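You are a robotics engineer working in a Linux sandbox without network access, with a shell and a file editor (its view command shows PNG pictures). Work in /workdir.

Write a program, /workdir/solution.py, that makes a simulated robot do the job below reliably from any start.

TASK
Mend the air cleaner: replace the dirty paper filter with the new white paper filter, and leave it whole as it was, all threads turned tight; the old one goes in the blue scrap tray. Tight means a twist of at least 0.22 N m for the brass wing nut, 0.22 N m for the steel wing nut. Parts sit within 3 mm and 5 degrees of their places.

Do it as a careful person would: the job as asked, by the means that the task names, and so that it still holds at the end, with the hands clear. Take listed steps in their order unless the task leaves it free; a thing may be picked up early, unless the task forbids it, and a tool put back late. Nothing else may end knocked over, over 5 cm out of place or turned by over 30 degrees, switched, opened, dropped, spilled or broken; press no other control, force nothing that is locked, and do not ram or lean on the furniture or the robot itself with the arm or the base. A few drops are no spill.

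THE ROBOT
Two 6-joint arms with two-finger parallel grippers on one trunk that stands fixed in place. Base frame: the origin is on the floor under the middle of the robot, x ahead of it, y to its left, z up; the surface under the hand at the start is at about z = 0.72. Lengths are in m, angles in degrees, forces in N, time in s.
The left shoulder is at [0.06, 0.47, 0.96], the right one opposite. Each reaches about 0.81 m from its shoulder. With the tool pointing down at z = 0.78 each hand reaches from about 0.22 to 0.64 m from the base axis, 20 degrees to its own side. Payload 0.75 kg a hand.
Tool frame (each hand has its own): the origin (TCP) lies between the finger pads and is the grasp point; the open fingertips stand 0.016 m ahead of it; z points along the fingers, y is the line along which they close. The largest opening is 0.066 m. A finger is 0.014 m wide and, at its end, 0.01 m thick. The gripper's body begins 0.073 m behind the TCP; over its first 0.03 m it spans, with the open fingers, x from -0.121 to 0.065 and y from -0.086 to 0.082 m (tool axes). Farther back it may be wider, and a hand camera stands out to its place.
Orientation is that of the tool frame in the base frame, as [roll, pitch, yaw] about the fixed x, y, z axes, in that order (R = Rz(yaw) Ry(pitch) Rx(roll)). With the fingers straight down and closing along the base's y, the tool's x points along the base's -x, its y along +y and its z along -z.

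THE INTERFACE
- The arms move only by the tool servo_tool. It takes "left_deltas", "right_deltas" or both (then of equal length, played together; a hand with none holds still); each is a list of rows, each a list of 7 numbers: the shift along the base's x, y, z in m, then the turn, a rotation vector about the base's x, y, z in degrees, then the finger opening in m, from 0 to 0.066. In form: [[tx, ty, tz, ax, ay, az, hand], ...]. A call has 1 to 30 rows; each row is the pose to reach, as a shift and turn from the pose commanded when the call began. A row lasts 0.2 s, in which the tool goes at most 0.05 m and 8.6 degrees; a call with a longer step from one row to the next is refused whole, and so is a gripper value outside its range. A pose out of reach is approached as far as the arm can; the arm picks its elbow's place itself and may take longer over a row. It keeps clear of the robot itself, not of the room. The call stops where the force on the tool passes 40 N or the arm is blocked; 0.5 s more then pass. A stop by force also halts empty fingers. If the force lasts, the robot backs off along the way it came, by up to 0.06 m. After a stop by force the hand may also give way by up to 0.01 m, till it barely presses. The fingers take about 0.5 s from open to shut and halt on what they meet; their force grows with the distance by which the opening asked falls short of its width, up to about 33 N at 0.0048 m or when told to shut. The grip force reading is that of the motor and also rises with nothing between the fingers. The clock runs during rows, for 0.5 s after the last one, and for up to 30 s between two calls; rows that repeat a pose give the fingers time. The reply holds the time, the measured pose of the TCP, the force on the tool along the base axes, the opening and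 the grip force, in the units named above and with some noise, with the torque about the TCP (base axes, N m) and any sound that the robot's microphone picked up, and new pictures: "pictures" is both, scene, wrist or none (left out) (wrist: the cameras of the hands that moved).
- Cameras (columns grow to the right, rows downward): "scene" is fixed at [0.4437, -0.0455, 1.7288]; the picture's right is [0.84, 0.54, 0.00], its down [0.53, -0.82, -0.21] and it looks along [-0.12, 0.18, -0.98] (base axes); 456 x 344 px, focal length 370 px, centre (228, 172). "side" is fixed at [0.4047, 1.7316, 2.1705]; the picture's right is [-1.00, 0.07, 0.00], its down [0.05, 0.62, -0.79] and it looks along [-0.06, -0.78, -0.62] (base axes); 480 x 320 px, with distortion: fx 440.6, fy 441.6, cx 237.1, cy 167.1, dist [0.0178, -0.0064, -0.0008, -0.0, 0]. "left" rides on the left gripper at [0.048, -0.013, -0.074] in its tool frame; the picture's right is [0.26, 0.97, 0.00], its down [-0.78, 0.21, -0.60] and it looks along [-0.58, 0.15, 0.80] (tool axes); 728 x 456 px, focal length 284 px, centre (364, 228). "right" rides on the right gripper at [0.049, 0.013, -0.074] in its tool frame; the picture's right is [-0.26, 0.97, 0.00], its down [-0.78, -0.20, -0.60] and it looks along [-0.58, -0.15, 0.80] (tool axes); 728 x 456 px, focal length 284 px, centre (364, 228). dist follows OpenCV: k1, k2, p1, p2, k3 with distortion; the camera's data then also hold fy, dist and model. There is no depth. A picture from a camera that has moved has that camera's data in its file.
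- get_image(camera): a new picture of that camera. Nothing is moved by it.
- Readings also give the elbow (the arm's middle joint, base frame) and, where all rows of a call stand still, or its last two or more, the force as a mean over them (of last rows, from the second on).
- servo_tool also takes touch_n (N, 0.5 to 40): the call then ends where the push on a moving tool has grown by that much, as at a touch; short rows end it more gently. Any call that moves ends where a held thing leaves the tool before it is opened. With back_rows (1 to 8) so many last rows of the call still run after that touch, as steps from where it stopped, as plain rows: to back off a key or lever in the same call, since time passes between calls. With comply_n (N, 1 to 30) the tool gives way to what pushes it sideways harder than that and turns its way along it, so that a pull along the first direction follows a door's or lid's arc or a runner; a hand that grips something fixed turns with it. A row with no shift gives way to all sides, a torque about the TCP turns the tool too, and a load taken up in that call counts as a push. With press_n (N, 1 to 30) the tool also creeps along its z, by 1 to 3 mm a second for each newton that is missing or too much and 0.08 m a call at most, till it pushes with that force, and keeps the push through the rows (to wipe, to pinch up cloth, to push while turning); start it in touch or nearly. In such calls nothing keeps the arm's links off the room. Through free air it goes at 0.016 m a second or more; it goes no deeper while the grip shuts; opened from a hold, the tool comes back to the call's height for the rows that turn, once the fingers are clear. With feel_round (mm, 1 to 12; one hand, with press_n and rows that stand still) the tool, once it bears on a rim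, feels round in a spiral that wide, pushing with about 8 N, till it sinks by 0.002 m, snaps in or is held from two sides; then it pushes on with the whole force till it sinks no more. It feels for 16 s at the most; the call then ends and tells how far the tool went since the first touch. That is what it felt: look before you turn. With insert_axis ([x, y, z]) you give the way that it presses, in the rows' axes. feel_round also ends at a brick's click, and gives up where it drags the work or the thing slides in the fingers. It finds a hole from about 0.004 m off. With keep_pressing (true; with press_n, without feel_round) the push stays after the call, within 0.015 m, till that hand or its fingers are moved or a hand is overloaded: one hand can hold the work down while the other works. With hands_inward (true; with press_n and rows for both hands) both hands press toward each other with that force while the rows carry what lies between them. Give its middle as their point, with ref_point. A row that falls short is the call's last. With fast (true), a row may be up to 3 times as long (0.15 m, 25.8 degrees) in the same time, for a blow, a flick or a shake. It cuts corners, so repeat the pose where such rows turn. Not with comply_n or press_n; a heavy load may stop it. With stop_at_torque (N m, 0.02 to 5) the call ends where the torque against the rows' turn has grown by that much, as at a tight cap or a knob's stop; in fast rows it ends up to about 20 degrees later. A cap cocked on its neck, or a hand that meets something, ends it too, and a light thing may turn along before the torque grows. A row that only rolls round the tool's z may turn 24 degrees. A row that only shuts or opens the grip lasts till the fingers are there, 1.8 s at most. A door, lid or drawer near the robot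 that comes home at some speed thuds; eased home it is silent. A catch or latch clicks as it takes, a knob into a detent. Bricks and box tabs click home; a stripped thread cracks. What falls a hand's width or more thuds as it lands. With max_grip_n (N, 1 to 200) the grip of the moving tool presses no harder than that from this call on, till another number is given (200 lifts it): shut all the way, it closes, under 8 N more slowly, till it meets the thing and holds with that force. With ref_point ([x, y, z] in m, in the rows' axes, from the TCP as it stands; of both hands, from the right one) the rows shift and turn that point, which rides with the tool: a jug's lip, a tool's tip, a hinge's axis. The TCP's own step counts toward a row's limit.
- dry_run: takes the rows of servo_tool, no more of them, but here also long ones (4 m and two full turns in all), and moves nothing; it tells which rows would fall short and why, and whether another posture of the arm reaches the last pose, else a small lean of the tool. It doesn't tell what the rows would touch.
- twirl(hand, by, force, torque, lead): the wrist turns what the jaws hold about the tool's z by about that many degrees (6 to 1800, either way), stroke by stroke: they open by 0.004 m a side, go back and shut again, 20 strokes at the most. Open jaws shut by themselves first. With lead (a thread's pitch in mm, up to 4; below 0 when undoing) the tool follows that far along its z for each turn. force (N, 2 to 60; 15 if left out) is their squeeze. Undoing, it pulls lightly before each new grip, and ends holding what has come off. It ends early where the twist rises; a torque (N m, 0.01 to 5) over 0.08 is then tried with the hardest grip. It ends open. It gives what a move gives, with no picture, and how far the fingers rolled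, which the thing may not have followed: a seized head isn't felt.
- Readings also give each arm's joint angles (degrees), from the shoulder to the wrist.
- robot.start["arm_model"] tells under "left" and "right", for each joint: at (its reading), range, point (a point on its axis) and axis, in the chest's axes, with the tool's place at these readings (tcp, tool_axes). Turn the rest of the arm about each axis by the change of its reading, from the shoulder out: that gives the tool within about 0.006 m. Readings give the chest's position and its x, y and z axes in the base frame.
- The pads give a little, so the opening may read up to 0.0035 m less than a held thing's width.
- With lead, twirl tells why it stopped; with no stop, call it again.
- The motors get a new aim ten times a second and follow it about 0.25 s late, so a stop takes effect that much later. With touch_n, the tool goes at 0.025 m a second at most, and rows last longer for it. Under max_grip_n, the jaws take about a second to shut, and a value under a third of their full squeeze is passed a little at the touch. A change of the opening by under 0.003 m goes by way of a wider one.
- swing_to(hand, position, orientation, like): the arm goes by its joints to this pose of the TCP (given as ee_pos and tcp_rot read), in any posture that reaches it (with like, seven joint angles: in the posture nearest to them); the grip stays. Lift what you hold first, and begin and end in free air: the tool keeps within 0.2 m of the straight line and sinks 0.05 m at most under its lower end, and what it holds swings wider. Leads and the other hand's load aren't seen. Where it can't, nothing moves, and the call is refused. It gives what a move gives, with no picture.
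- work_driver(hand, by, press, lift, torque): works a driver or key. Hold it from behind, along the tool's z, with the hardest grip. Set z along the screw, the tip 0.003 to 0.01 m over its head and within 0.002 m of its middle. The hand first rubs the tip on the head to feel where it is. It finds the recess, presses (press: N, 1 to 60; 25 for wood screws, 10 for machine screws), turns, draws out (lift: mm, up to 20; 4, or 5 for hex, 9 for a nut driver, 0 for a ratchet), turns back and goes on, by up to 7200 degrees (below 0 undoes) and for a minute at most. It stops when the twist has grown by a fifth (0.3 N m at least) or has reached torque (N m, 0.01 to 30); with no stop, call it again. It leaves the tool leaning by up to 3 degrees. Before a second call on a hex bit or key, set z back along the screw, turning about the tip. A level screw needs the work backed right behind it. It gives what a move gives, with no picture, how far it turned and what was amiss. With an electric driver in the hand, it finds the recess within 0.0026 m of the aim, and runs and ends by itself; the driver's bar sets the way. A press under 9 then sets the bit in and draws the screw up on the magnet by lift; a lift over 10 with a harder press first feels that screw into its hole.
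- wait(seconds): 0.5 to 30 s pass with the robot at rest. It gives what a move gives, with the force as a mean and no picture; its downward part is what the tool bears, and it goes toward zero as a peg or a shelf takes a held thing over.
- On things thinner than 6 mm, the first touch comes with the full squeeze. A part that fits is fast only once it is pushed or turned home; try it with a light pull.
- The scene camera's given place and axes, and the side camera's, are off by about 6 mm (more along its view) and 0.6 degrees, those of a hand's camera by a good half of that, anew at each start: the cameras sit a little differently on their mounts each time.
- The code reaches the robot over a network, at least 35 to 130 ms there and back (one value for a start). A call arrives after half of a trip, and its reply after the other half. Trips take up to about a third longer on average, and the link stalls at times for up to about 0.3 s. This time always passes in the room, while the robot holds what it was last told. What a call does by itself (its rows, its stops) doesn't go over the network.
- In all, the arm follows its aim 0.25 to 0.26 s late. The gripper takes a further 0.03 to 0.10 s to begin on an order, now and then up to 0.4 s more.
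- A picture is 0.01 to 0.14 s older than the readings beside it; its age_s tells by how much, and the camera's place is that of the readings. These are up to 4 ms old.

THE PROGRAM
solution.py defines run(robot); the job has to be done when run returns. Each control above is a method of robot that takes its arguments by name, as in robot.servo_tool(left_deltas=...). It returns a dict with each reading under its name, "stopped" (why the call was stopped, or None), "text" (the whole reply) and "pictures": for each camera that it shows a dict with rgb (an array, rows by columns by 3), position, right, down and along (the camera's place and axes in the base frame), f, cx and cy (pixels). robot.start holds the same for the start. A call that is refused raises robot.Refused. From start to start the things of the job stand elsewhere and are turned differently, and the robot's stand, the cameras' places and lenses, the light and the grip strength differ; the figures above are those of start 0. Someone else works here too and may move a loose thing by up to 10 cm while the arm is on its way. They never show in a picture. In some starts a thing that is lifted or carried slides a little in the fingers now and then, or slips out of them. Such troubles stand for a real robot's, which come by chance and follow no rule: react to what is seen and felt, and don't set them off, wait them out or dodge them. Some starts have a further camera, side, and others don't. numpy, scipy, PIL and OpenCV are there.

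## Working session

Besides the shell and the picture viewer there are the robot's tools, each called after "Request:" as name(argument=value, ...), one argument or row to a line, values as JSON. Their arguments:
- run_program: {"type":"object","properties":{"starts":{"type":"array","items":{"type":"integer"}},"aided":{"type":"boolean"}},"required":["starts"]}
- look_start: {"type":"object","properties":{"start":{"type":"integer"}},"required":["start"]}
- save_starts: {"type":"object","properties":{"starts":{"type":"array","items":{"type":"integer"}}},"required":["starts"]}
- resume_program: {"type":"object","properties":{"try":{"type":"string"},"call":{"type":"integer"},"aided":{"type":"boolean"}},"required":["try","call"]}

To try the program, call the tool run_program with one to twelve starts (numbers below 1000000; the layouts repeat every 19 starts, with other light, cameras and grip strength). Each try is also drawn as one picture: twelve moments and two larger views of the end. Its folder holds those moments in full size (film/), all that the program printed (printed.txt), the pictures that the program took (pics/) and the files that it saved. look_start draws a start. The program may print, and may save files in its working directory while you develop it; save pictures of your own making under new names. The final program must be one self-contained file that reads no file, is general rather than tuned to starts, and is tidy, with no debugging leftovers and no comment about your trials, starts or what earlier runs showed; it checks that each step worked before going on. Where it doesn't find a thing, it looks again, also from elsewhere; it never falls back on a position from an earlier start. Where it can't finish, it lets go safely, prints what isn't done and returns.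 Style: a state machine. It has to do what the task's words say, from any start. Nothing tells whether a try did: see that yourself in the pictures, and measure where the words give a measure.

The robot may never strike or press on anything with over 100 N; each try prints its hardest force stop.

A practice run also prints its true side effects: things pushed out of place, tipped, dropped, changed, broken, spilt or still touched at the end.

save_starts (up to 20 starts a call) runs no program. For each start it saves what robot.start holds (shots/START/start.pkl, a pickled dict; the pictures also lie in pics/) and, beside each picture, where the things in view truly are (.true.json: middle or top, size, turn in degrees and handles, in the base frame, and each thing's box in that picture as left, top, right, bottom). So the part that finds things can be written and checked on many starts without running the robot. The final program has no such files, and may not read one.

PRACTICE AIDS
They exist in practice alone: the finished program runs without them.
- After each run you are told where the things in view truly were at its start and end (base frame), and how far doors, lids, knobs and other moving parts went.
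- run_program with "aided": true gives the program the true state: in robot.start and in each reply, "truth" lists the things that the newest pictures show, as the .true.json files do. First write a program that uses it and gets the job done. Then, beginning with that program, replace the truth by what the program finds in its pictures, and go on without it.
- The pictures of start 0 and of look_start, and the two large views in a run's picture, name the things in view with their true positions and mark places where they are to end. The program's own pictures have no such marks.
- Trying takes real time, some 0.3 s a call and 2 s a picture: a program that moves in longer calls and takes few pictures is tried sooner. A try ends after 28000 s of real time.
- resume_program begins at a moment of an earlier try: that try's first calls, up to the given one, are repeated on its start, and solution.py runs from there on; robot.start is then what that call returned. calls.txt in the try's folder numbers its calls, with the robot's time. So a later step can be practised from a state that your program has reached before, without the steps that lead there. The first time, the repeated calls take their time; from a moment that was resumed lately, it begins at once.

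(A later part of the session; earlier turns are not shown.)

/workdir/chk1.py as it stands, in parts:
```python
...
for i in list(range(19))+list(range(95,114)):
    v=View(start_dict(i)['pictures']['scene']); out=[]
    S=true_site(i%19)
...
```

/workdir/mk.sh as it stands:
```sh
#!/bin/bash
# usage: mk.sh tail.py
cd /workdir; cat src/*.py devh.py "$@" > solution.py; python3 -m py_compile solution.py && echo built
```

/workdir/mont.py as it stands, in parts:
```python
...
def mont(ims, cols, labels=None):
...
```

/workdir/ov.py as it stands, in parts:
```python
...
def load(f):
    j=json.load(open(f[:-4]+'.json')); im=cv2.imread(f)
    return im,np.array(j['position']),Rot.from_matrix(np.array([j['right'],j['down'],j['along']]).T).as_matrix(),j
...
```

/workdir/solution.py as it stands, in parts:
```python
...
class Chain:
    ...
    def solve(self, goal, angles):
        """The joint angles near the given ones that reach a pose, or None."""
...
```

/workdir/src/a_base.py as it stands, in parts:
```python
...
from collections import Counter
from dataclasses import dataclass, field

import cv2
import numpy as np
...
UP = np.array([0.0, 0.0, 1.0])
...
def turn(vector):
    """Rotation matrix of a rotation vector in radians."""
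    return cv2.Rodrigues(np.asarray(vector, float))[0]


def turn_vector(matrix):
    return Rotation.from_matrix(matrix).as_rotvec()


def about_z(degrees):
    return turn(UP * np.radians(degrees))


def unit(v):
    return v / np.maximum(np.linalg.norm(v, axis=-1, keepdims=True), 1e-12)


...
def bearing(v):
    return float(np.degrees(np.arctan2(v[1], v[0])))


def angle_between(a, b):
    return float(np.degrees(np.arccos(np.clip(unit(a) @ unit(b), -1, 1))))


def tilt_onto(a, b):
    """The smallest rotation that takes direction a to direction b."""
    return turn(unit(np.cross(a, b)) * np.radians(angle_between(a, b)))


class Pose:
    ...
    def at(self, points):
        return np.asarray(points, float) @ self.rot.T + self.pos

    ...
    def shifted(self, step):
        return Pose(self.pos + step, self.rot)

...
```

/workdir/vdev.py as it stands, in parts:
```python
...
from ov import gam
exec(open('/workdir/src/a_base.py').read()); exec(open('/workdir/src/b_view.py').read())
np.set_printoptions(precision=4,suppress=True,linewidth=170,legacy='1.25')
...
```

```bash
cd /workdir && for r in 015 017 018 020; do echo "== $r"; cut -c1-230 runs/${r}_*/printed.txt | head -48; done
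```

```text
== 015
12  [0.4053, 0.1499, 0.9048] [178.1, 0.5, 177.5] F [-4.1, 3.9, -3.7] M [-0.2, -0.2, 0.03] w 0.0662 0.1 j7 41.6 
14 boss [0.4055, 0.1505, 0.9057] [179.6, -2.0, 87.8] F [-4.0, 3.3, 0.7] M [-0.23, -0.23, -0.03] w 0.0135 29.8 j7 -48.2 
16 lag 0.59 [0.4054, 0.1505, 0.9057] [179.5, -2.0, 90.9] F [-0.5, -1.3, -0.8] M [-0.05, 0.14, -0.07] w 0.0135 29.7 j7 -45.0 
17 lag 0.04 [0.4053, 0.1505, 0.9057] [179.3, -2.0, 95.4] F [0.0, -0.1, -1.4] M [-0.1, 0.06, -0.07] w 0.0135 30.0 j7 -40.5 
18 lag 0.57 [0.4053, 0.1505, 0.9057] [179.2, -1.9, 98.9] F [3.3, -4.5, 1.9] M [0.39, 0.17, -0.1] w 0.0135 29.9 j7 -37.1 
19 lag 0.00 [0.4052, 0.1504, 0.9057] [179.1, -1.8, 103.5] F [0.0, -0.9, -0.2] M [-0.12, 0.06, -0.09] w 0.0135 29.8 j7 -32.4 
20 lag 0.18 [0.4051, 0.1504, 0.9058] [179.0, -1.8, 107.3] F [-4.8, 3.6, 0.0] M [-0.21, -0.08, -0.07] w 0.0135 30.6 j7 -28.6 
     truth steel wing nut [0.405, 0.15, 0.897] yaw -71.0 tilt 0 [0.037, 0.015, 0.018] [0.888, 0.906]
22  [0.4055, 0.1479, 0.9062] [-179.5, 1.6, -93.1] F [1.0, -3.5, -0.4] M [0.15, 0.19, -0.09] w 0.0135 29.7 j7 131.0 
     truth steel wing nut [0.405, 0.15, 0.897] yaw 88.0 tilt 0 [0.037, 0.015, 0.018] [0.888, 0.906]
24 stroke 1 [0.4056, 0.1492, 0.9066] [-179.6, 1.7, -93.1] F [2.4, -1.7, 1.3] M [-0.06, 0.08, -0.04] w 0.0139 17.3 j7 130.9 
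25 stroke 2 [0.4056, 0.1492, 0.907] [-179.5, 1.7, -93.3] F [-1.9, -0.8, 0.0] M [-0.15, -0.04, -0.05] w 0.0138 17.2 j7 130.8 
     truth steel wing nut [0.405, 0.15, 0.898] yaw 83.0 tilt 0 [0.037, 0.015, 0.018] [0.889, 0.907]
27 stroke 3 [0.4056, 0.1494, 0.9071] [-179.5, 1.7, -93.2] F [-4.2, 2.0, -0.1] M [-0.12, -0.02, -0.02] w 0.0133 16.1 j7 130.8 
28 stroke 4 [0.4057, 0.1489, 0.9079] [-179.4, 1.7, -92.7] F [0.6, 0.7, -0.5] M [-0.05, 0.01, -0.08] w 0.0132 19.6 j7 131.3 
29 stroke 5 [0.4056, 0.1487, 0.9084] [-179.5, 1.6, -93.3] F [-1.6, 1.0, -0.7] M [0.05, 0.25, -0.01] w 0.0132 19.2 j7 130.7 
     truth steel wing nut [0.405, 0.15, 0.9] yaw -114.0 tilt 0 [0.037, 0.015, 0.018] [0.891, 0.909]
31 stroke 6 [0.4056, 0.1485, 0.9085] [-179.4, 1.5, -93.1] F [4.3, -3.6, 0.5] M [0.11, 0.32, 0.01] w 0.0133 18.8 j7 130.9 
CHECKPOINT s6 31
   rise 0.0020000000000000018 [-0.8, -1.9, -12.2]
34 stroke 7 [0.4057, 0.1486, 0.9093] [-179.4, 1.6, -93.4] F [0.9, -2.4, -1.2] M [0.02, 0.22, -0.02] w 0.0132 19.7 j7 130.7 
CHECKPOINT s7 34
   rise 0.0020999999999999908 [-1.1, 1.0, -13.0]
37 stroke 8 [0.4056, 0.1487, 0.9105] [-179.4, 1.6, -93.5] F [-5.6, 3.9, 0.5] M [-0.02, 0.04, -0.04] w 0.0133 19.5 j7 130.5 
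     truth steel wing nut [0.405, 0.15, 0.901] yaw 65.0 tilt 0 [0.037, 0.015, 0.018] [0.892, 0.91]
CHECKPOINT s8 38
   rise 0.0030000000000000027 [-2.2, 1.9, -13.1]
     truth steel wing nut [0.405, 0.15, 0.901] yaw 66.0 tilt 0 [0.037, 0.015, 0.018] [0.892, 0.91]
     truth steel wing nut [0.405, 0.15, 0.901] yaw 89.0 tilt 0 [0.037, 0.015, 0.018] [0.892, 0.91]
CHECKPOINT b 42
real 144.18705582618713 sim 83.7
== 017
44 lift [0.4062, 0.1488, 0.9248] [-179.4, 1.7, -92.6] F [2.2, -2.1, -5.9] M [-0.29, -0.12, -0.06] w 0.0125 30.1 j7 131.4 
     truth steel wing nut [0.406, 0.15, 0.916] yaw 66.0 tilt 0 [0.037, 0.015, 0.018] [0.907, 0.925]
48 above [0.5314, 0.3008, 0.7598] [178.5, 0.4, 178.1] F [0.0, -0.3, 4.3] M [0.07, 0.3, 0.0] w 0.0125 30.1 j7 19.5 
     truth steel wing nut [0.532, 0.302, 0.751] yaw -23.0 tilt 0 [0.037, 0.015, 0.018] [0.742, 0.76]
50 down [0.5314, 0.2974, 0.7377] [178.8, 0.5, 178.0] F [-12.0, 4.9, 10.3] M [0.13, 0.37, 0.09] w 0.0125 30.0 j7 19.5 
51 relaxed [0.5317, 0.2971, 0.7379] [178.9, 0.5, 178.0] F [-1.2, 1.3, -0.6] M [-0.02, -0.2, -0.03] w 0.0125 29.7 j7 19.5 
     truth steel wing nut [0.533, 0.298, 0.729] yaw -23.0 tilt 0 [0.037, 0.015, 0.018] [0.72, 0.738]
[0.4086 0.155  0.7197] {'side': 0.55, 'top': 0.9142857142857143, 'flange': 0.64, 'knob': 0.975, 'plate': 0.9523809523809523, 'knobfoot': 0.8, 'all': 0.8584905660377359}
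59 knob [0.4059, 0.1521, 0.8909] [178.3, -0.5, 177.8] F [1.6, -0.9, 4.3] M [0.18, 0.28, 0.03] w 0.0655 0.0 j7 41.1 
60 grip [0.4049, 0.1505, 0.8905] [178.5, -0.5, 177.7] F [4.8, -7.1, 12.2] M [0.23, 0.24, 0.01] w 0.0394 30.9 j7 41.1 
     truth air cleaner cover [0.405, 0.151, 0.837] yaw -89.0 tilt 0 [0.081, 0.081, 0.102] [0.786, 0.888]
CHECKPOINT knob 61
62 lift [0.4041, 0.1476, 1.0173] [178.5, -0.8, 177.5] F [-10.9, 9.9, -6.5] M [-0.13, -0.27, -0.01] w 0.0394 29.6 j7 40.8 
     truth air cleaner cover [0.404, 0.148, 0.964] yaw -90.0 tilt 0 [0.081, 0.081, 0.102] [0.912, 1.015]
     truth air cleaner cover [0.453, 0.484, 0.791] yaw -85.0 tilt 2 [0.081, 0.081, 0.102] [0.738, 0.844]
66 down [0.4533, 0.4784, 0.8258] [178.5, 0.8, 177.8] F [-1.8, 1.2, 10.8] M [0.1, 0.41, -0.06] w 0.0391 29.5 j7 -1.4 
     truth air cleaner cover [0.455, 0.475, 0.771] yaw -85.0 tilt 0 [0.081, 0.081, 0.102] [0.72, 0.822]
     truth air cleaner cover [0.455, 0.475, 0.771] yaw -85.0 tilt 0 [0.081, 0.081, 0.102] [0.72, 0.822]
     truth brass wing nut [0.405, 0.15, 0.855] yaw -90.0 tilt 0 [0.037, 0.017, 0.018] [0.846, 0.864]
     truth dirty paper filter [0.405, 0.15, 0.816] yaw -90.0 tilt 0 [0.058, 0.058, 0.06] [0.786, 0.846]
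     truth air cleaner base [0.405, 0.15, 0.81] yaw -90.0 tilt 0 [0.16, 0.12, 0.181] [0.72, 0.901]
CHECKPOINT open 72
real 79.99285554885864 sim 155.7
== 018
75  [0.4087, 0.1511, 0.8643] [-180.0, 1.6, -92.1] F [5.9, -4.8, -1.9] M [-0.04, 0.1, 0.01] w 0.0662 0.0 j7 131.2 
76 stroke 0 [0.4059, 0.1492, 0.8648] [179.6, 1.4, -92.8] F [1.4, -3.2, 1.2] M [-0.03, 0.11, -0.04] w 0.0156 30.3 j7 130.7 
CHECKPOINT s0 76
77 stroke 1 [0.4059, 0.1486, 0.8658] [179.8, 1.4, -93.3] F [0.6, -2.1, 0.0] M [0.04, 0.24, -0.01] w 0.0151 30.1 j7 130.4 
     truth brass wing nut [0.406, 0.15, 0.856] yaw -121.0 tilt 0 [0.037, 0.017, 0.018] [0.847, 0.865]
     truth dirty paper filter [0.406, 0.15, 0.816] yaw 52.0 tilt 0 [0.058, 0.058, 0.06] [0.786, 0.846]
CHECKPOINT s1 78
79 stroke 2 [0.406, 0.1495, 0.8667] [179.7, 1.4, -92.9] F [-0.9, -0.9, -0.6] M [-0.12, 0.14, 0.01] w 0.0147 29.9 j7 130.7 
CHECKPOINT s2 79
80 stroke 3 [0.406, 0.1492, 0.8671] [179.8, 1.4, -93.0] F [-3.9, 1.5, -0.5] M [0.02, 0.17, -0.06] w 0.0147 29.8 j7 130.5 
     truth brass wing nut [0.406, 0.15, 0.857] yaw -114.0 tilt 0 [0.037, 0.017, 0.018] [0.848, 0.866]
     truth dirty paper filter [0.407, 0.15, 0.816] yaw 52.0 tilt 0 [0.058, 0.058, 0.06] [0.786, 0.846]
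CHECKPOINT s3 81
82 stroke 4 [0.4067, 0.1496, 0.8682] [179.8, 1.5, -93.1] F [-2.1, -0.9, -0.7] M [-0.22, -0.19, -0.05] w 0.0147 30.8 j7 130.4 
CHECKPOINT s4 82
83 stroke 5 [0.4067, 0.1493, 0.8687] [179.9, 1.4, -92.9] F [-4.9, 2.8, -0.7] M [-0.16, -0.1, -0.07] w 0.0147 28.1 j7 130.7 
     truth brass wing nut [0.406, 0.15, 0.858] yaw -114.0 tilt 0 [0.037, 0.017, 0.018] [0.85, 0.867]
     truth dirty paper filter [0.407, 0.15, 0.816] yaw 52.0 tilt 0 [0.058, 0.058, 0.06] [0.786, 0.846]
CHECKPOINT s5 84
85 stroke 6 [0.4065, 0.1496, 0.8689] [179.8, 1.2, -93.0] F [-4.3, 3.7, 0.0] M [-0.09, -0.08, -0.07] w 0.0147 30.0 j7 130.4 
CHECKPOINT s6 85
86 stroke 7 [0.4066, 0.1494, 0.8693] [179.9, 1.2, -93.2] F [0.4, -2.6, 1.5] M [-0.02, 0.04, -0.01] w 0.0147 29.8 j7 130.2 
     truth brass wing nut [0.406, 0.15, 0.86] yaw -114.0 tilt 0 [0.037, 0.017, 0.018] [0.851, 0.869]
     truth dirty paper filter [0.407, 0.15, 0.816] yaw 52.0 tilt 0 [0.058, 0.058, 0.06] [0.786, 0.846]
CHECKPOINT s7 87
88 stroke 8 [0.4068, 0.1498, 0.8692] [179.9, 1.2, -93.0] F [-1.4, 0.7, 1.7] M [-0.14, -0.08, -0.04] w 0.0147 29.9 j7 130.4 
CHECKPOINT s8 88
89 stroke 9 [0.4067, 0.1496, 0.8694] [-180.0, 1.2, -93.0] F [-2.2, 0.7, -1.3] M [-0.11, 0.09, 0.05] w 0.0147 30.2 j7 130.5 
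     truth brass wing nut [0.406, 0.15, 0.861] yaw -114.0 tilt 0 [0.037, 0.017, 0.018] [0.852, 0.87]
     truth dirty paper filter [0.407, 0.15, 0.816] yaw 52.0 tilt 0 [0.058, 0.058, 0.06] [0.786, 0.846]
CHECKPOINT s9 90
91 stroke 10 [0.4068, 0.1491, 0.8703] [-180.0, 1.2, -93.0] F [0.4, -0.3, 0.3] M [0.06, 0.22, 0.0] w 0.0147 30.3 j7 130.5 
CHECKPOINT s10 91
92 stroke 11 [0.4069, 0.1495, 0.8708] [180.0, 1.3, -93.1] F [-1.7, 1.0, -0.7] M [-0.05, 0.08, -0.02] w 0.0147 29.9 j7 130.4 
     truth brass wing nut [0.406, 0.15, 0.862] yaw -114.0 tilt 0 [0.037, 0.017, 0.018] [0.853, 0.871]
     truth dirty paper filter [0.407, 0.15, 0.816] yaw 52.0 tilt 0 [0.058, 0.058, 0.06] [0.786, 0.846]
CHECKPOINT s11 93
94 stroke 12 [0.4074, 0.149, 0.871] [180.0, 1.2, -92.9] F [1.5, -3.3, 2.9] M [0.14, 0.26, 0.05] w 0.0147 30.0 j7 130.5 
CHECKPOINT s12 94
95 stroke 13 [0.407, 0.1495, 0.8708] [179.9, 1.2, -93.0] F [-0.2, 0.8, -0.4] M [-0.04, 0.1, 0.01] w 0.0147 29.5 j7 130.5 
     truth brass wing nut [0.407, 0.151, 0.863] yaw -114.0 tilt 1 [0.037, 0.017, 0.018] [0.853, 0.872]
     truth dirty paper filter [0.407, 0.15, 0.816] yaw 52.0 tilt 0 [0.058, 0.058, 0.06] [0.786, 0.846]
CHECKPOINT s13 96
97 stroke 14 [0.407, 0.1493, 0.8713] [179.9, 1.2, -93.0] F [-0.8, -0.8, 0.6] M [0.02, 0.12, 0.08] w 0.0147 29.5 j7 130.4 
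CHECKPOINT s14 97
98 stroke 15 [0.4072, 0.1497, 0.8718] [180.0, 1.2, -92.6] F [-0.6, -0.8, 0.2] M [0.06, 0.18, 0.01] w 0.0147 30.2 j7 130.8 
     truth brass wing nut [0.407, 0.151, 0.863] yaw -114.0 tilt 1 [0.037, 0.017, 0.018] [0.853, 0.872]
     truth dirty paper filter [0.407, 0.15, 0.816] yaw 52.0 tilt 0 [0.058, 0.058, 0.06] [0.786, 0.846]
== 020
97  [0.4074, 0.1499, 0.8714] [-180.0, -1.2, 88.0] F [-5.6, 5.6, -0.3] M [-0.13, -0.14, 0.03] w 0.0148 29.6 j7 -48.6 
98 stroke 1 [0.4071, 0.1492, 0.8711] [179.9, -1.1, 88.5] F [1.2, -2.1, 0.9] M [0.32, 0.22, 0.01] w 0.0148 30.2 j7 -48.1 
     truth brass wing nut [0.407, 0.15, 0.862] yaw -111.0 tilt 0 [0.037, 0.017, 0.018] [0.853, 0.871]
     truth dirty paper filter [0.408, 0.15, 0.816] yaw 51.0 tilt 0 [0.058, 0.058, 0.06] [0.786, 0.846]
     truth air cleaner base [0.407, 0.15, 0.81] yaw -91.0 tilt 0 [0.16, 0.12, 0.181] [0.72, 0.901]
CHECKPOINT s1 99
100 stroke 2 [0.4072, 0.149, 0.8708] [179.9, -1.2, 88.4] F [-0.7, -0.4, 1.9] M [0.24, 0.11, 0.05] w 0.0148 29.8 j7 -48.0 
CHECKPOINT s2 100
101 stroke 3 [0.4072, 0.1501, 0.8701] [179.9, -1.3, 88.6] F [-1.2, 1.2, 0.1] M [0.3, 0.27, 0.04] w 0.0148 30.0 j7 -47.9 
CHECKPOINT s3 101
102 stroke 4 [0.4074, 0.1504, 0.8696] [180.0, -1.3, 88.5] F [0.0, 0.4, 2.9] M [0.25, 0.33, 0.1] w 0.0148 30.2 j7 -48.0 
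     truth brass wing nut [0.407, 0.15, 0.86] yaw 69.0 tilt 0 [0.037, 0.017, 0.018] [0.851, 0.869]
     truth dirty paper filter [0.408, 0.15, 0.816] yaw 51.0 tilt 0 [0.058, 0.058, 0.06] [0.786, 0.846]
     truth air cleaner base [0.407, 0.15, 0.81] yaw -91.0 tilt 0 [0.16, 0.12, 0.181] [0.72, 0.901]
CHECKPOINT s4 103
104 stroke 5 [0.4076, 0.1496, 0.869] [179.9, -1.1, 88.5] F [1.9, -1.8, 4.2] M [0.23, 0.24, 0.01] w 0.0148 30.2 j7 -48.0 
CHECKPOINT s5 104
105 stroke 6 [0.4076, 0.1498, 0.8677] [179.8, -1.1, 88.5] F [2.3, -2.8, 4.9] M [0.27, 0.22, 0.0] w 0.0148 30.0 j7 -48.1 
CHECKPOINT s6 105
106 stroke 7 [0.4075, 0.1492, 0.8671] [179.8, -1.0, 88.3] F [-4.5, 1.9, -0.5] M [-0.01, -0.26, -0.05] w 0.0148 29.8 j7 -48.3 
     truth brass wing nut [0.407, 0.15, 0.858] yaw -111.0 tilt 0 [0.037, 0.017, 0.018] [0.849, 0.867]
     truth dirty paper filter [0.408, 0.15, 0.816] yaw 51.0 tilt 0 [0.058, 0.058, 0.06] [0.786, 0.846]
     truth air cleaner base [0.407, 0.15, 0.81] yaw -91.0 tilt 0 [0.16, 0.12, 0.181] [0.72, 0.901]
CHECKPOINT s7 107
108 stroke 8 [0.4076, 0.1502, 0.8665] [179.8, -1.1, 88.4] F [-2.4, 1.2, -0.5] M [0.22, 0.02, -0.02] w 0.0148 29.5 j7 -48.2 
CHECKPOINT s8 108
109 stroke 9 [0.4076, 0.1495, 0.8662] [179.7, -1.0, 88.9] F [1.1, -0.8, 0.2] M [0.09, 0.2, 0.07] w 0.0148 30.1 j7 -47.6 
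CHECKPOINT s9 109
110 stroke 10 [0.4078, 0.15, 0.8661] [179.7, -1.1, 88.1] F [0.9, -2.4, 7.9] M [0.32, 0.34, 0.07] w 0.0148 30.4 j7 -48.4 
     truth brass wing nut [0.407, 0.15, 0.856] yaw 69.0 tilt 0 [0.037, 0.017, 0.018] [0.847, 0.865]
     truth dirty paper filter [0.408, 0.15, 0.816] yaw 51.0 tilt 0 [0.058, 0.058, 0.06] [0.786, 0.846]
     truth air cleaner base [0.407, 0.15, 0.81] yaw -91.0 tilt 0 [0.16, 0.12, 0.181] [0.72, 0.901]
CHECKPOINT s10 111
112 stroke 11 [0.4078, 0.1497, 0.8659] [179.8, -1.0, 88.8] F [-2.1, 1.7, 0.6] M [0.27, 0.27, 0.04] w 0.0148 30.0 j7 -47.8 
CHECKPOINT s11 112
113 stroke 12 [0.4079, 0.1503, 0.8643] [179.6, -1.1, 89.4] F [-3.5, 2.3, 1.6] M [0.29, 0.19, 0.33] w 0.0148 29.9 j7 -47.1 
CHECKPOINT s12 113
114 stroke 13 [0.4099, 0.1506, 0.8637] [179.5, 0.6, -159.7] F [5.5, -2.6, 1.2] M [0.03, 0.05, -0.01] w 0.0157 30.7 j7 63.3 stopped in row 16 (left hand): the torque grew by the amount asked; the commanded pose is now the measured 
time_s: 294.1
left_ee_pos: [0.4099, 0.1506, 0.8637]
left_tcp_rot: [179.5, 0.6, -159.7]
left_contact_force: [5.5, -2.6, 1.2]
left_moment: [0.03, 0.05, -0.01]
left_width: 0.0157
left_gripper_force: 30.7
left_joint angles: [42.7, 30.1, 0.0, 84.8, -0.8, 65.2, 63.3]
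left_elbow: [0.2098, 0.3315, 1.1896]
right_ee_pos: [0.3537, -0.0199, 1.028]
```

```bash
cd /workdir && cut -c1-200 runs/020_*/printed.txt | tail -n +56 | head -70; ls runs/020_start9; tail -5 runs/020_start9/calls.txt | cut -c1-200
```

```text
left joints allow a turn about the tool's z of: [240.0, -110.0]
chest position: [-0.0, 0.0001, 0.96]
chest axes: [[1.0, 0.0, 0.0], [0.0, 1.0, 0.0], [0.0, 0.0, 1.0]]
stopped in row 16 (left hand): the torque grew by the amount asked; the commanded pose is now the measured one
     truth brass wing nut [0.41, 0.151, 0.855] yaw 54.0 tilt 0 [0.037, 0.017, 0.018] [0.846, 0.864]
     truth dirty paper filter [0.41, 0.15, 0.816] yaw 40.0 tilt 0 [0.058, 0.058, 0.06] [0.786, 0.846]
     truth air cleaner base [0.41, 0.151, 0.81] yaw -103.0 tilt 0 [0.16, 0.12, 0.181] [0.72, 0.901]
CHECKPOINT stop 115
116 lag -1.15 [0.4097, 0.1505, 0.8637] [179.5, 0.6, -161.2] F [0.3, 1.4, -0.7] M [-0.04, -0.18, 0.2] w 0.0156 30.1 j7 61.8 
117 lag -1.00 [0.4095, 0.1505, 0.8638] [179.5, 0.5, -164.3] F [0.8, -1.3, -3.5] M [0.04, -0.18, 0.16] w 0.0158 30.2 j7 58.6 
118 lag -1.64 [0.4096, 0.1506, 0.8638] [179.4, 0.5, -166.7] F [2.1, -2.1, -2.2] M [0.15, -0.03, 0.3] w 0.0155 30.4 j7 56.3 
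119 lag -2.73 [0.4097, 0.1506, 0.8638] [179.4, 0.5, -168.6] F [-0.9, 1.2, -4.0] M [-0.33, -0.06, 0.57] w 0.0159 30.5 j7 54.4 
     truth brass wing nut [0.41, 0.151, 0.855] yaw 54.0 tilt 0 [0.037, 0.017, 0.018] [0.846, 0.864]
     truth dirty paper filter [0.41, 0.15, 0.816] yaw 40.0 tilt 0 [0.058, 0.058, 0.06] [0.786, 0.846]
     truth air cleaner base [0.41, 0.151, 0.81] yaw -103.0 tilt 0 [0.16, 0.12, 0.181] [0.72, 0.901]
121 lag -4.11 [0.4098, 0.1506, 0.8638] [179.5, 0.4, -170.1] F [2.9, -1.0, -2.5] M [-0.28, 0.05, 0.96] w 0.0162 29.7 j7 52.8 
122 lag -5.11 [0.4095, 0.1507, 0.8638] [179.4, 0.3, -172.1] F [3.8, -3.2, 0.1] M [0.02, -0.23, 1.27] w 0.0165 29.8 j7 50.8 
123 lag -4.98 [0.4089, 0.1509, 0.8633] [179.3, 0.1, -175.2] F [-1.4, 1.0, -3.3] M [-0.1, -0.25, 1.19] w 0.0167 29.5 j7 47.7 
124 lag -4.80 [0.4086, 0.1512, 0.8634] [179.2, 0.0, -178.4] F [-6.9, 4.8, -4.4] M [-0.22, -0.31, 1.08] w 0.0168 30.0 j7 44.5 
     truth brass wing nut [0.408, 0.152, 0.855] yaw 48.0 tilt 0 [0.037, 0.017, 0.018] [0.846, 0.864]
     truth dirty paper filter [0.409, 0.151, 0.816] yaw 34.0 tilt 0 [0.058, 0.058, 0.06] [0.786, 0.846]
     truth air cleaner base [0.408, 0.152, 0.81] yaw -110.0 tilt 0 [0.16, 0.12, 0.181] [0.72, 0.901]
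126 lag -5.90 [0.4089, 0.1511, 0.8633] [179.2, 0.0, 179.7] F [-3.5, 2.4, 0.3] M [-0.02, -0.11, 1.36] w 0.0168 29.4 j7 42.6 
127 lag -4.95 [0.4088, 0.1512, 0.8634] [179.1, -0.1, 175.7] F [-5.1, 4.4, -3.3] M [-0.26, -0.31, 1.14] w 0.0173 30.3 j7 38.6 
128 lag -6.47 [0.409, 0.1512, 0.8633] [179.2, -0.1, 174.3] F [1.5, -2.5, 1.5] M [0.1, 0.13, 1.54] w 0.0176 30.0 j7 37.2 
129 lag -5.81 [0.4093, 0.1511, 0.8633] [179.1, 0.0, 170.5] F [0.7, -2.2, -0.1] M [0.1, 0.03, 1.39] w 0.0182 30.2 j7 33.5 
     truth brass wing nut [0.409, 0.152, 0.855] yaw 39.0 tilt 0 [0.037, 0.017, 0.018] [0.846, 0.864]
     truth dirty paper filter [0.409, 0.151, 0.816] yaw 26.0 tilt 0 [0.058, 0.058, 0.06] [0.786, 0.846]
     truth air cleaner base [0.409, 0.152, 0.81] yaw -118.0 tilt 0 [0.16, 0.12, 0.181] [0.72, 0.901]
131 lag -5.28 [0.4088, 0.1512, 0.8633] [179.1, -0.2, 167.0] F [-6.5, 6.1, -2.8] M [-0.28, -0.26, 1.19] w 0.0183 30.4 j7 30.0 
132 lag -6.50 [0.4091, 0.1512, 0.8632] [179.2, -0.2, 165.3] F [1.5, -1.8, 1.8] M [0.15, 0.06, 1.56] w 0.0186 29.9 j7 28.2 
133 lag -6.54 [0.4093, 0.1512, 0.8632] [179.2, -0.1, 162.3] F [1.4, -1.5, 2.4] M [0.11, 0.08, 1.54] w 0.0187 30.0 j7 25.2 
134 lag -4.99 [0.4089, 0.1514, 0.8632] [179.2, -0.4, 157.8] F [-5.7, 5.2, -2.1] M [-0.22, -0.26, 1.21] w 0.019 29.8 j7 20.8 
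     truth brass wing nut [0.408, 0.152, 0.855] yaw 28.0 tilt 0 [0.037, 0.017, 0.018] [0.846, 0.864]
     truth dirty paper filter [0.408, 0.151, 0.816] yaw 16.0 tilt 0 [0.058, 0.058, 0.06] [0.786, 0.846]
     truth air cleaner base [0.408, 0.152, 0.81] yaw -130.0 tilt 0 [0.16, 0.12, 0.181] [0.72, 0.901]
136 lag -6.08 [0.409, 0.1514, 0.8632] [179.1, -0.4, 155.8] F [1.8, -1.3, 0.4] M [0.08, 0.05, 1.46] w 0.019 29.9 j7 18.8 
137 lag -6.43 [0.4092, 0.1513, 0.8632] [179.1, -0.3, 153.1] F [2.2, -2.5, 2.3] M [0.13, 0.17, 1.48] w 0.0194 30.1 j7 16.1 
138 lag -5.14 [0.4087, 0.1515, 0.8632] [179.2, -0.6, 148.9] F [-5.2, 4.1, -2.7] M [-0.22, -0.27, 1.23] w 0.0197 30.1 j7 11.9 
139 lag -6.65 [0.4088, 0.1515, 0.8632] [179.1, -0.5, 147.3] F [2.2, -2.0, 2.3] M [0.16, 0.13, 1.57] w 0.0197 30.1 j7 10.4 
     truth brass wing nut [0.408, 0.152, 0.855] yaw 19.0 tilt 0 [0.037, 0.017, 0.018] [0.846, 0.864]
     truth dirty paper filter [0.408, 0.151, 0.816] yaw 8.0 tilt 0 [0.058, 0.058, 0.06] [0.786, 0.846]
     truth air cleaner base [0.408, 0.152, 0.81] yaw -139.0 tilt 0 [0.16, 0.12, 0.181] [0.72, 0.901]
141 lag -6.51 [0.4089, 0.1513, 0.8631] [179.2, -0.5, 144.2] F [3.4, -3.1, 1.8] M [0.21, 0.1, 1.56] w 0.0196 29.9 j7 7.3 
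142 lag -6.52 [0.4091, 0.1513, 0.8631] [179.2, -0.5, 141.2] F [3.6, -3.4, 4.1] M [0.17, 0.18, 1.54] w 0.0201 29.9 j7 4.3 
143 lag -5.58 [0.4085, 0.1515, 0.8632] [179.2, -0.8, 137.2] F [-1.4, 0.6, 0.0] M [0.03, 0.11, 1.29] w 0.0201 29.6 j7 0.3 
144 lag -5.60 [0.4085, 0.1516, 0.8632] [179.2, -0.8, 134.2] F [-2.7, 1.3, 0.2] M [-0.06, -0.04, 1.33] w 0.0201 30.2 j7 -2.7 
     truth brass wing nut [0.408, 0.152, 0.855] yaw 6.0 tilt 0 [0.037, 0.017, 0.018] [0.846, 0.864]
     truth dirty paper filter [0.408, 0.151, 0.816] yaw -4.0 tilt 0 [0.058, 0.058, 0.06] [0.786, 0.846]
     truth air cleaner base [0.408, 0.152, 0.81] yaw -152.0 tilt 0 [0.16, 0.12, 0.181] [0.72, 0.901]
real 255.95338082313538 sim 323.0
calls.txt
ck_s1.pkl
ck_s10.pkl
ck_s11.pkl
ck_s12.pkl
ck_s2.pkl
ck_s3.pkl
ck_s4.pkl
ck_s5.pkl
ck_s6.pkl
ck_s7.pkl
ck_s8.pkl
ck_s9.pkl
ck_stop.pkl
film
film.png
log.pkl
pics
printed.txt
solution.py
141 319.4 s servo_tool
142 320.6 s servo_tool
143 321.8 s servo_tool
144 323.0 s servo_tool
145 323.1 s get_image
```

```bash
cd /workdir && python3 - <<'EOF'
from mont import *
ims=[cv2.imread(f'shots/{i}/pics/000_scene.png') for i in (1,2,6,13,14,17,18,12,15)]
cv2.imwrite('tmp/a.png',mont(ims,3,[str(i) for i in (1,2,6,13,14,17,18,12,15)]))
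EOF
```

```text
(no output)
```

View /workdir/tmp/a.png

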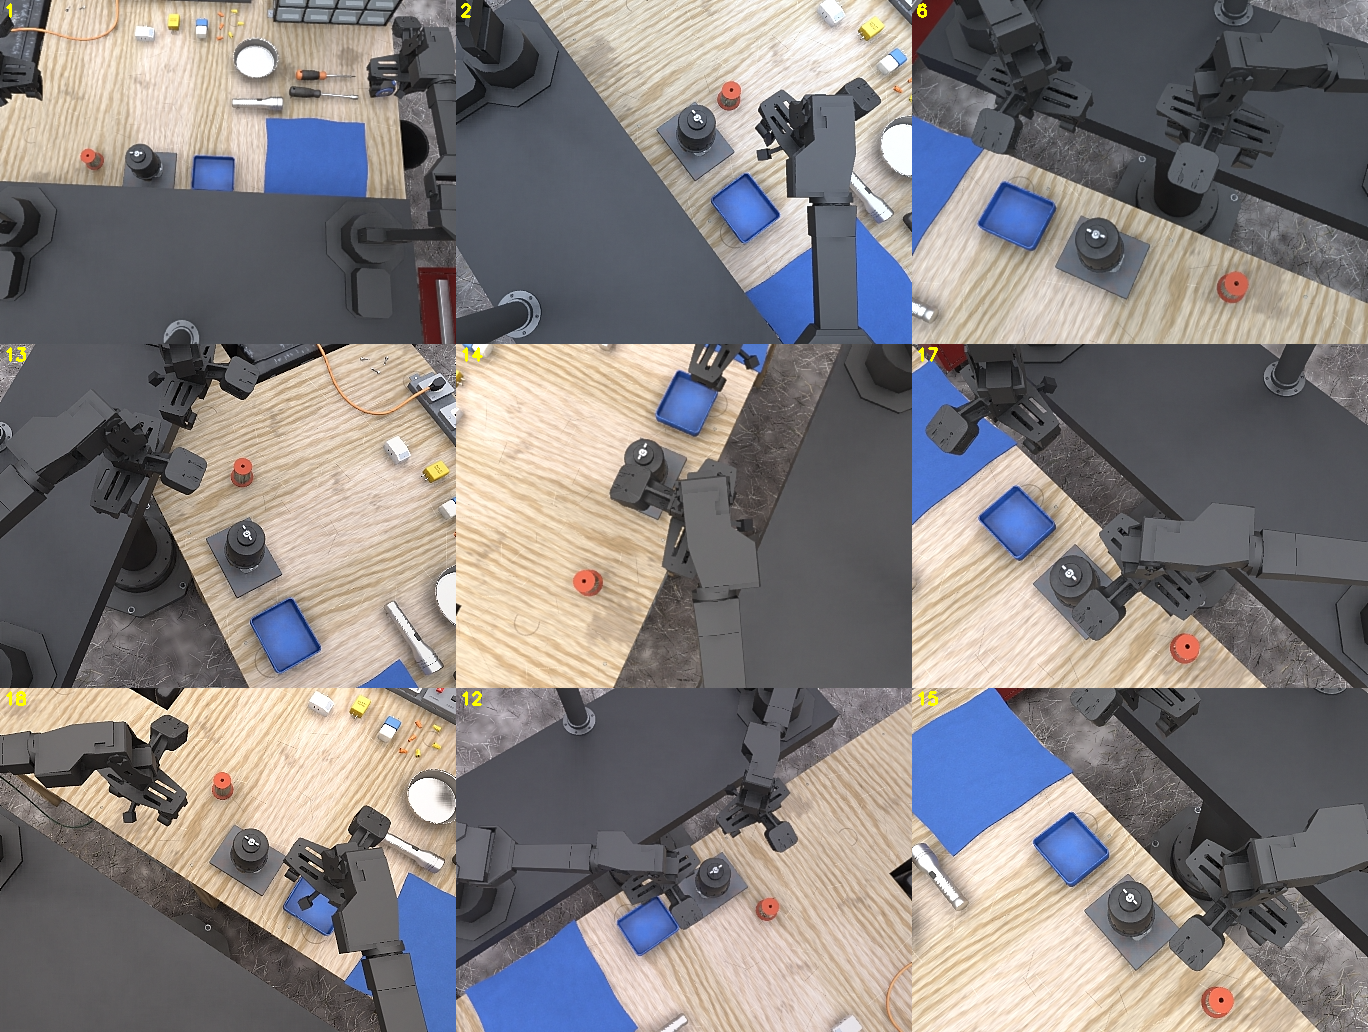

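```bash
cd /workdir && cp src/f_arm.py old/f_arm_v1.py && cp devh.py old/devh_v1.py && python3 - <<'EOF'
s=open('src/a_base.py').read()
s=s.replace('''def unit(v):''','''def about_y(degrees):
    return turn([0, np.radians(degrees), 0])


def unit(v):''')
s=s.replace("from dataclasses import dataclass, field\n","from dataclasses import dataclass\nfrom enum import Enum, auto\n")
open('src/a_base.py','w').write(s)
EOF
cat > src/f_arm.py <<'EOF'


# ---------------------------------------------------------------- arms

WAIST, SHOULDER, ELBOW, FOREARM, WRIST, ROLL = range(6)
WIDE = 0.066
FINGERS_DOWN = np.diag([-1.0, 1.0, -1.0])
STRETCH = 0.59  # the farthest that a wrist is taken from its shoulder in free moves


class Trouble(Exception):
    """A step did not do what it should."""


class Link:
    """The robot, with its newest readings."""

    def __init__(self, robot):
        self.robot = robot
        self.readings = dict(robot.start)

    def call(self, name, **arguments):
        try:
            reply = getattr(self.robot, name)(**arguments)
        except self.robot.Refused as refusal:
            raise Trouble(f"the robot refused {name}: {refusal}") from refusal
        self.readings.update(reply)
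        return reply


class Chain:
    """An arm's six joints. Angles are in degrees, and a rising roll turns a nut tight."""

    def __init__(self, start, side):
        model = start["arm_model"][side]
        points = np.array([*model["point"], model["tcp"]]) + start["chest position"]
        self.shoulder = points[1]
        self.upper, self.fore, self.hand = np.linalg.norm(points[[3, 5, 7]] - points[[1, 3, 5]], axis=1)
        self.low, self.high = np.array(model["range"])[[0, 1, 3, 4, 5, 6]].T

    def forward(self, angles):
        upper = about_z(angles[WAIST]) @ about_y(angles[SHOULDER])
        fore = upper @ about_y(angles[ELBOW])
        hand = fore @ about_z(angles[FOREARM]) @ about_y(angles[WRIST]) @ about_z(angles[ROLL])
        return Pose(self.shoulder + (self.upper * upper + self.fore * fore + self.hand * hand)[:, 2], hand)

    def inverse(self, pose):
        wrist = self.wrist(pose)
        elbow = np.arccos(np.clip((wrist @ wrist - self.upper ** 2 - self.fore ** 2) / (2 * self.upper * self.fore),
                                  -1, 1))
        shoulder = angle_between(wrist, UP) - bearing([self.upper + self.fore * np.cos(elbow),
                                                       self.fore * np.sin(elbow)])
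        hand = (about_z(bearing(wrist)) @ about_y(shoulder + np.degrees(elbow))).T @ pose.rot
        return np.array([bearing(wrist), shoulder, np.degrees(elbow), bearing(hand[:, 2]),
                         angle_between(hand[:, 2], UP), bearing([-hand[2, 0], hand[2, 1]])])

    def wrist(self, pose):
        return pose.pos - self.hand * pose.axis - self.shoulder

    def azimuth(self, point):
        return bearing(point - self.shoulder)

    def reaches(self, pose, stretch=STRETCH):
        if not 0.2 < np.linalg.norm(self.wrist(pose)) <= stretch:
            return False
        angles = self.inverse(pose)
        return bool(np.all((angles > self.low + 9) & (angles < self.high - 9)))

    def eased(self, pose, stretch=STRETCH):
        """The pose, leant just enough to bring the wrist within reach."""
        hinge = np.radians(unit(np.cross(pose.axis, pose.pos - self.shoulder)))
        for lean in np.arange(0, 60, 0.5):
            leant = Pose(pose.pos, turn(hinge * lean) @ pose.rot)
            if np.linalg.norm(self.wrist(leant)) <= stretch:
                return leant
        return pose


class Arm:
    """One arm. Each joint trails its command by an amount that depends on the way it is going: `lag` holds that
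    for both ways and is learnt from the readings. `sag` is the hand's tilt that the readings don't show."""

    def __init__(self, link, side):
        self.link, self.side = link, side
        self.chain = Chain(link.robot.start, side)
        self.lag = np.array([[-0.15, -1.5, -0.9, -0.2, -0.1, -0.2], [0.15, 0.4, 0.0, 0.2, 0.4, 0.2]])
        self.way = np.ones(6, int)
        self.sag = np.zeros(3)
        self.command = self.meant = self.angles
        self.opening = WIDE

    def read(self, name):
        return self.link.readings[f"{self.side}_{name}"]

    @property
    def angles(self):
        rot = Rotation.from_euler("xyz", self.read("tcp_rot"), degrees=True).as_matrix()
        return self.chain.inverse(Pose(self.read("ee_pos"), rot))

    @property
    def pose(self):
        return self.pose_at(self.angles)

    @property
    def twist(self):
        """The torque with which the hand turns clockwise."""
        return float(-self.pose.axis @ self.read("moment"))

    def sagged(self, pose, share=1.0):
        return Pose(pose.pos, turn(about_z(self.chain.azimuth(pose.pos)) @ self.sag * share) @ pose.rot)

    def pose_at(self, angles):
        return self.sagged(self.chain.forward(angles))

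    def level(self, seen_up):
        """Learns the sag from the direction in which an upright thing seems to stand."""
        self.sag = self.sag + about_z(-self.chain.azimuth(self.pose.pos)) @ turn_vector(tilt_onto(seen_up, UP))

    def send(self, rows, **options):
        """Plays rows. Returns whether a stop on torque ended them; any other early end is trouble."""
        reply = self.link.call("servo_tool", **{f"{self.side}_deltas": np.array(rows, float).tolist()},
                               pictures="none", **options)
        if reply["stopped"] or "as far as the arm can" in reply["text"]:
            self.command = self.meant = self.angles
            if "torque grew" not in str(reply["stopped"]):
                raise Trouble(f"the {self.side} arm stopped: {reply['stopped'] or 'out of reach'}")
        return bool(reply["stopped"])

    def play(self, commands, hold=1):
        commands = list(commands) + [commands[-1]] * hold
        for batch in np.array_split(commands, (len(commands) + 20) // 21):
            first = self.chain.forward(self.command)
            aims = [self.chain.forward(command) for command in batch]
            self.send([[*(aim.pos - first.pos), *np.degrees(turn_vector(aim.rot @ first.rot.T)), self.opening]
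                       for aim in aims])
            self.command = batch[-1]

    def follow(self, path, learn=True):
        """Takes the joints along a list of angles."""
        commands, asked, before = [self.command], np.zeros(6, bool), self.angles
        for angles in path:
            going = np.abs(angles - self.meant) > 0.02
            self.way = np.where(going, angles > self.meant, self.way).astype(int)
            self.meant = np.where(going, angles, self.meant)
            asked |= going
            commands += self.rows_between(commands[-1], np.where(going, angles + self.lag[self.way, range(6)],
                                                                 commands[-1]))
        self.play(commands[1:])
        if learn:
            miss = asked * np.clip(self.meant - self.angles, -1.5, 1.5)
            if np.abs(self.meant - before)[:3].max() > 4:
                self.lag += miss
            else:
                self.lag[self.way, range(6)] += 0.6 * miss
                self.lag[1 - self.way, range(6)] = np.where(self.way, self.lag.min(0), self.lag.max(0))
            self.lag = np.clip(self.lag, -4, 4)
            self.meant = self.angles

    def rows_between(self, a, b):
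        start, end = self.chain.forward(a), self.chain.forward(b)
        count = int(max(np.linalg.norm(end.pos - start.pos) / 0.047,
                        np.degrees(np.linalg.norm(turn_vector(end.rot @ start.rot.T))) / 8.3)) + 1
        return list(np.linspace(a, b, count + 1)[1:])

    def move(self, *goals, step=0.03, learn=True):
        """Takes the tool along straight lines through the goals."""
        path = [self.meant]
        for goal in goals:
            goal = self.chain.eased(self.sagged(goal, -1), 0.601)
            start, first, last = self.chain.forward(path[-1]), path[-1], self.chain.inverse(goal)
            if not self.chain.reaches(goal, 0.602):
                raise Trouble(f"the {self.side} arm cannot reach {np.round(goal.pos, 3)}")
            swing = turn_vector(tilt_onto(start.axis, goal.axis))
            count = int(max(np.linalg.norm(goal.pos - start.pos) / step,
                            np.degrees(np.linalg.norm(swing)) / 5, abs(last[ROLL] - first[ROLL]) / 6.5)) + 1
            for share in np.linspace(0, 1, count + 1)[1:]:
                angles = self.chain.inverse(Pose(start.pos + (goal.pos - start.pos) * share,
                                                 turn(swing * share) @ start.rot))
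                angles[ROLL] = first[ROLL] + (last[ROLL] - first[ROLL]) * share
                path.append(angles)
        self.follow(path[1:], learn)

    def swing(self, goal):
        """Goes to a pose in free air, after which the command is known exactly."""
        self.link.call("swing_to", hand=self.side, position=goal.pos.tolist(), like=list(self.read("joint angles")),
                       orientation=Rotation.from_matrix(goal.rot).as_euler("xyz", degrees=True).tolist())
        self.command, self.meant = self.chain.inverse(goal), self.angles

    def steps_to(self, point, target):
        """The turns of shoulder, forearm and wrist that bring a point of the tool onto a target close by,
        and how far each of them moves it."""
        angles = self.angles
        here = self.pose_at(angles).at(point)
        joints = np.eye(6)[[SHOULDER, FOREARM, WRIST]]
        motions = np.array([self.pose_at(angles + 0.1 * joint).at(point) - here for joint in joints]) / 0.1
        steps = np.linalg.solve(motions.T, target - here)
        return joints * steps[:, None], np.abs(steps) * np.linalg.norm(motions, axis=1)

    def trim(self, point, target, across, along=np.inf):
        """Brings a point of the tool onto a target; without `along`, onto the shoulder's arc through it."""
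        for _ in range(10):
            steps, sizes = self.steps_to(point, target)
            wrong = sizes > [along, across, across]
            if not wrong.any():
                return
            self.meant = self.angles
            self.follow([self.meant + np.clip(wrong @ steps, -2, 2)])

    def dip(self, point, rise):
        """Raises or lowers a point of the tool a little by the shoulder alone, which cannot stray sideways."""
        self.meant = self.angles
        step = self.steps_to(point, self.pose.at(point) + UP * rise)[0][0]
        self.follow([self.meant + step * share for share in (0.33, 0.67, 1)], learn=False)

    def slide(self, goal, step):
        """Goes straight to a pose, step by step. Returns False if something stops the tool on the way."""
        start = self.pose_at(self.meant).pos
        way = unit(goal.pos - start)
        for pos in np.linspace(start, goal.pos, int(np.linalg.norm(goal.pos - start) / step) + 2)[1:]:
            self.move(Pose(pos, goal.rot), learn=False)
            if (pos - self.pose.pos) @ way > 0.005:
                return False
        return True

    def relax(self):
        """Stops pushing, wherever the tool is."""
        self.meant = self.angles
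        self.play(self.rows_between(self.command, self.meant + self.lag.mean(0)), hold=0)

    def grip(self, opening, force=200.0):
        self.opening = opening
        self.send([[0, 0, 0, 0, 0, 0, opening]] * 2, max_grip_n=force)
        return self.read("width")

    def spin(self, rows, shift=np.zeros(3), **options):
        """Plays rows of (roll, share of the shift, opening). Returns whether a stop on torque ended them."""
        aim = self.chain.forward(self.command)
        roll, share, self.opening = rows[-1]
        if self.send([[*(shift * share), *(aim.axis * roll), opening] for roll, share, opening in rows], **options):
            return True
        self.command = self.chain.inverse(aim.shifted(shift * share)) + np.eye(6)[ROLL] * roll
        self.meant = self.angles
        return False
EOF
cat > devh.py <<'EOF'


# ======== development harness
import pickle, time, os
np.set_printoptions(precision=4,suppress=True,linewidth=200,legacy='1.25')
LOG=[]; CALL0=[0]
_call=Link.call
def _logged(self,name,**k):
    try: o=_call(self,name,**k)
    except Trouble:
        LOG.append((name,k,None)); raise
    LOG.append((name,k,{a:b for a,b in o.items() if a!='pictures'})); return o
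Link.call=_logged
def ncall(): return CALL0[0]+len(LOG)
def extra(o): return ' | '.join(l for l in o['text'].split('\n') if not l.startswith(('left_','right_','time_s','chest','left joints','right joints')))
def show(a,tag=''):
    print(ncall(),tag,a.read('ee_pos'),a.read('tcp_rot'),'F',a.read('contact_force'),'M',a.read('moment'),'w',a.read('width'),a.read('gripper_force'),'j7',a.read('joint angles')[6],extra(a.link.readings))
def perr(P,G): return np.round((P.pos-G.pos)*1000,1),np.round(np.degrees(turn_vector(P.rot@G.rot.T)),1)
def savelog(): pickle.dump(LOG,open('log.pkl','wb'))
Link.__getstate__=lambda s:{'readings':{k:v for k,v in s.readings.items() if k!='pictures'}}
_G=globals()
def _named(o):
    for n,v in _G.items():
        if v is o and not n.startswith('_'): return n
class _P(pickle.Pickler):
    def persistent_id(s,o):
        if isinstance(o,Enum): return 'State.'+o.name
        if isinstance(o,Thing) or (callable(o) and getattr(o,'__module__','')==_G['__name__'] and hasattr(o,'__name__')): return _named(o)
class _U(pickle.Unpickler):
    def persistent_load(s,n): return eval(n,_G)
def ckpt(name,obj):
    with open(f'ck_{name}.pkl','wb') as f: _P(f).dump((ncall(),obj))
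def restore(robot,run,name):
    import glob
    n,obj=_U(open(glob.glob(f'/workdir/runs/{run}*/ck_{name}.pkl')[0],'rb')).load(); CALL0[0]=n
    L=obj['L'] if isinstance(obj,dict) else obj.link
    L.robot=robot; return obj
def truth(L,name):
    for t in L.readings.get('truth',[]):
        if name in t['name']: return t
def ptruth(L,*names):
    for n in names:
        t=truth(L,n)
        if t: print('     truth',t['name'],t.get('centre'),'yaw',t.get('yaw'),'tilt',t.get('tilt'),t.get('size'),t.get('foot_top_z'))
EOF
cat > t/t11.py <<'EOF'
def run(robot):
    L=Link(robot); A={s:Arm(L,s) for s in ('left','right')}
    for s,a in A.items():
        print(s,a.angles,a.read('joint angles'),perr(a.chain.forward(a.angles),Pose(a.read('ee_pos'))))
        a.swing(Pose([0.28,0.55 if s=='left' else -0.55,1.05],FINGERS_DOWN)); show(a); print(a.command-a.angles)
    a=A['left']
    def dry(P):
        aim=a.chain.forward(a.command); up=Pose([*P.pos[:2],1.0],P.rot); up=a.chain.eased(up)
        rows=[[*map(float,Q.pos-aim.pos),*map(float,np.degrees(turn_vector(Q.rot@aim.rot.T))),0.066] for Q in (up,P)]
        o=robot.dry_run(left_deltas=rows); return o
    o=dry(Pose([0.3,0.2,0.8],FINGERS_DOWN)); print({k:v for k,v in o.items() if k!='pictures'})
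    o=dry(Pose([0.12,0.15,0.8],FINGERS_DOWN)); print({k:v for k,v in o.items() if k!='pictures'})
    for h in (0,90,):
      for z in (0.74,0.78,0.82,0.85,0.88,0.92):
        for x in (0.30,0.27,0.255,0.24,0.225,0.21,0.19,0.15):
            o=dry(Pose([x,0.15,z],about_z(h)@FINGERS_DOWN)); print(h,z,x,o['text'][:150].replace('\n',' | '))
    for d in (0.59,0.595,0.598,0.601,0.603,0.605):
        r=np.sqrt(d*d-0.15**2); o=dry(Pose(a.chain.shoulder+[r*0.7071,-r*0.7071,0.15-a.chain.hand],about_z(-45)@FINGERS_DOWN)); print(d,o['text'][:250].replace('\n',' | '))
    for p in ([0.35,0.2,0.97],[0.40,0.1,0.97],[0.40,0.1,0.94],[0.40,0.1,0.97],[0.45,0.35,0.97],[0.45,0.35,0.80],[0.45,0.35,0.97]):
        G=Pose(p,about_z(-40)@FINGERS_DOWN); t=L.readings['time_s']; a.move(G); print(perr(a.pose,G),a.lag.round(2).tolist(),round(L.readings['time_s']-t,1))
        n=ncall(); a.trim(np.zeros(3),G.pos,0.0004,0.0008); print('  trim',ncall()-n,perr(a.pose,G))
        if p[2]>0.95:
            for k in range(1,7):
                H=G.shifted(-UP*0.005*k); a.move(H,learn=False); print('     step',perr(a.pose,H)[0])
    savelog()
EOF
./mk.sh t/t11.py
```

```text
built
```

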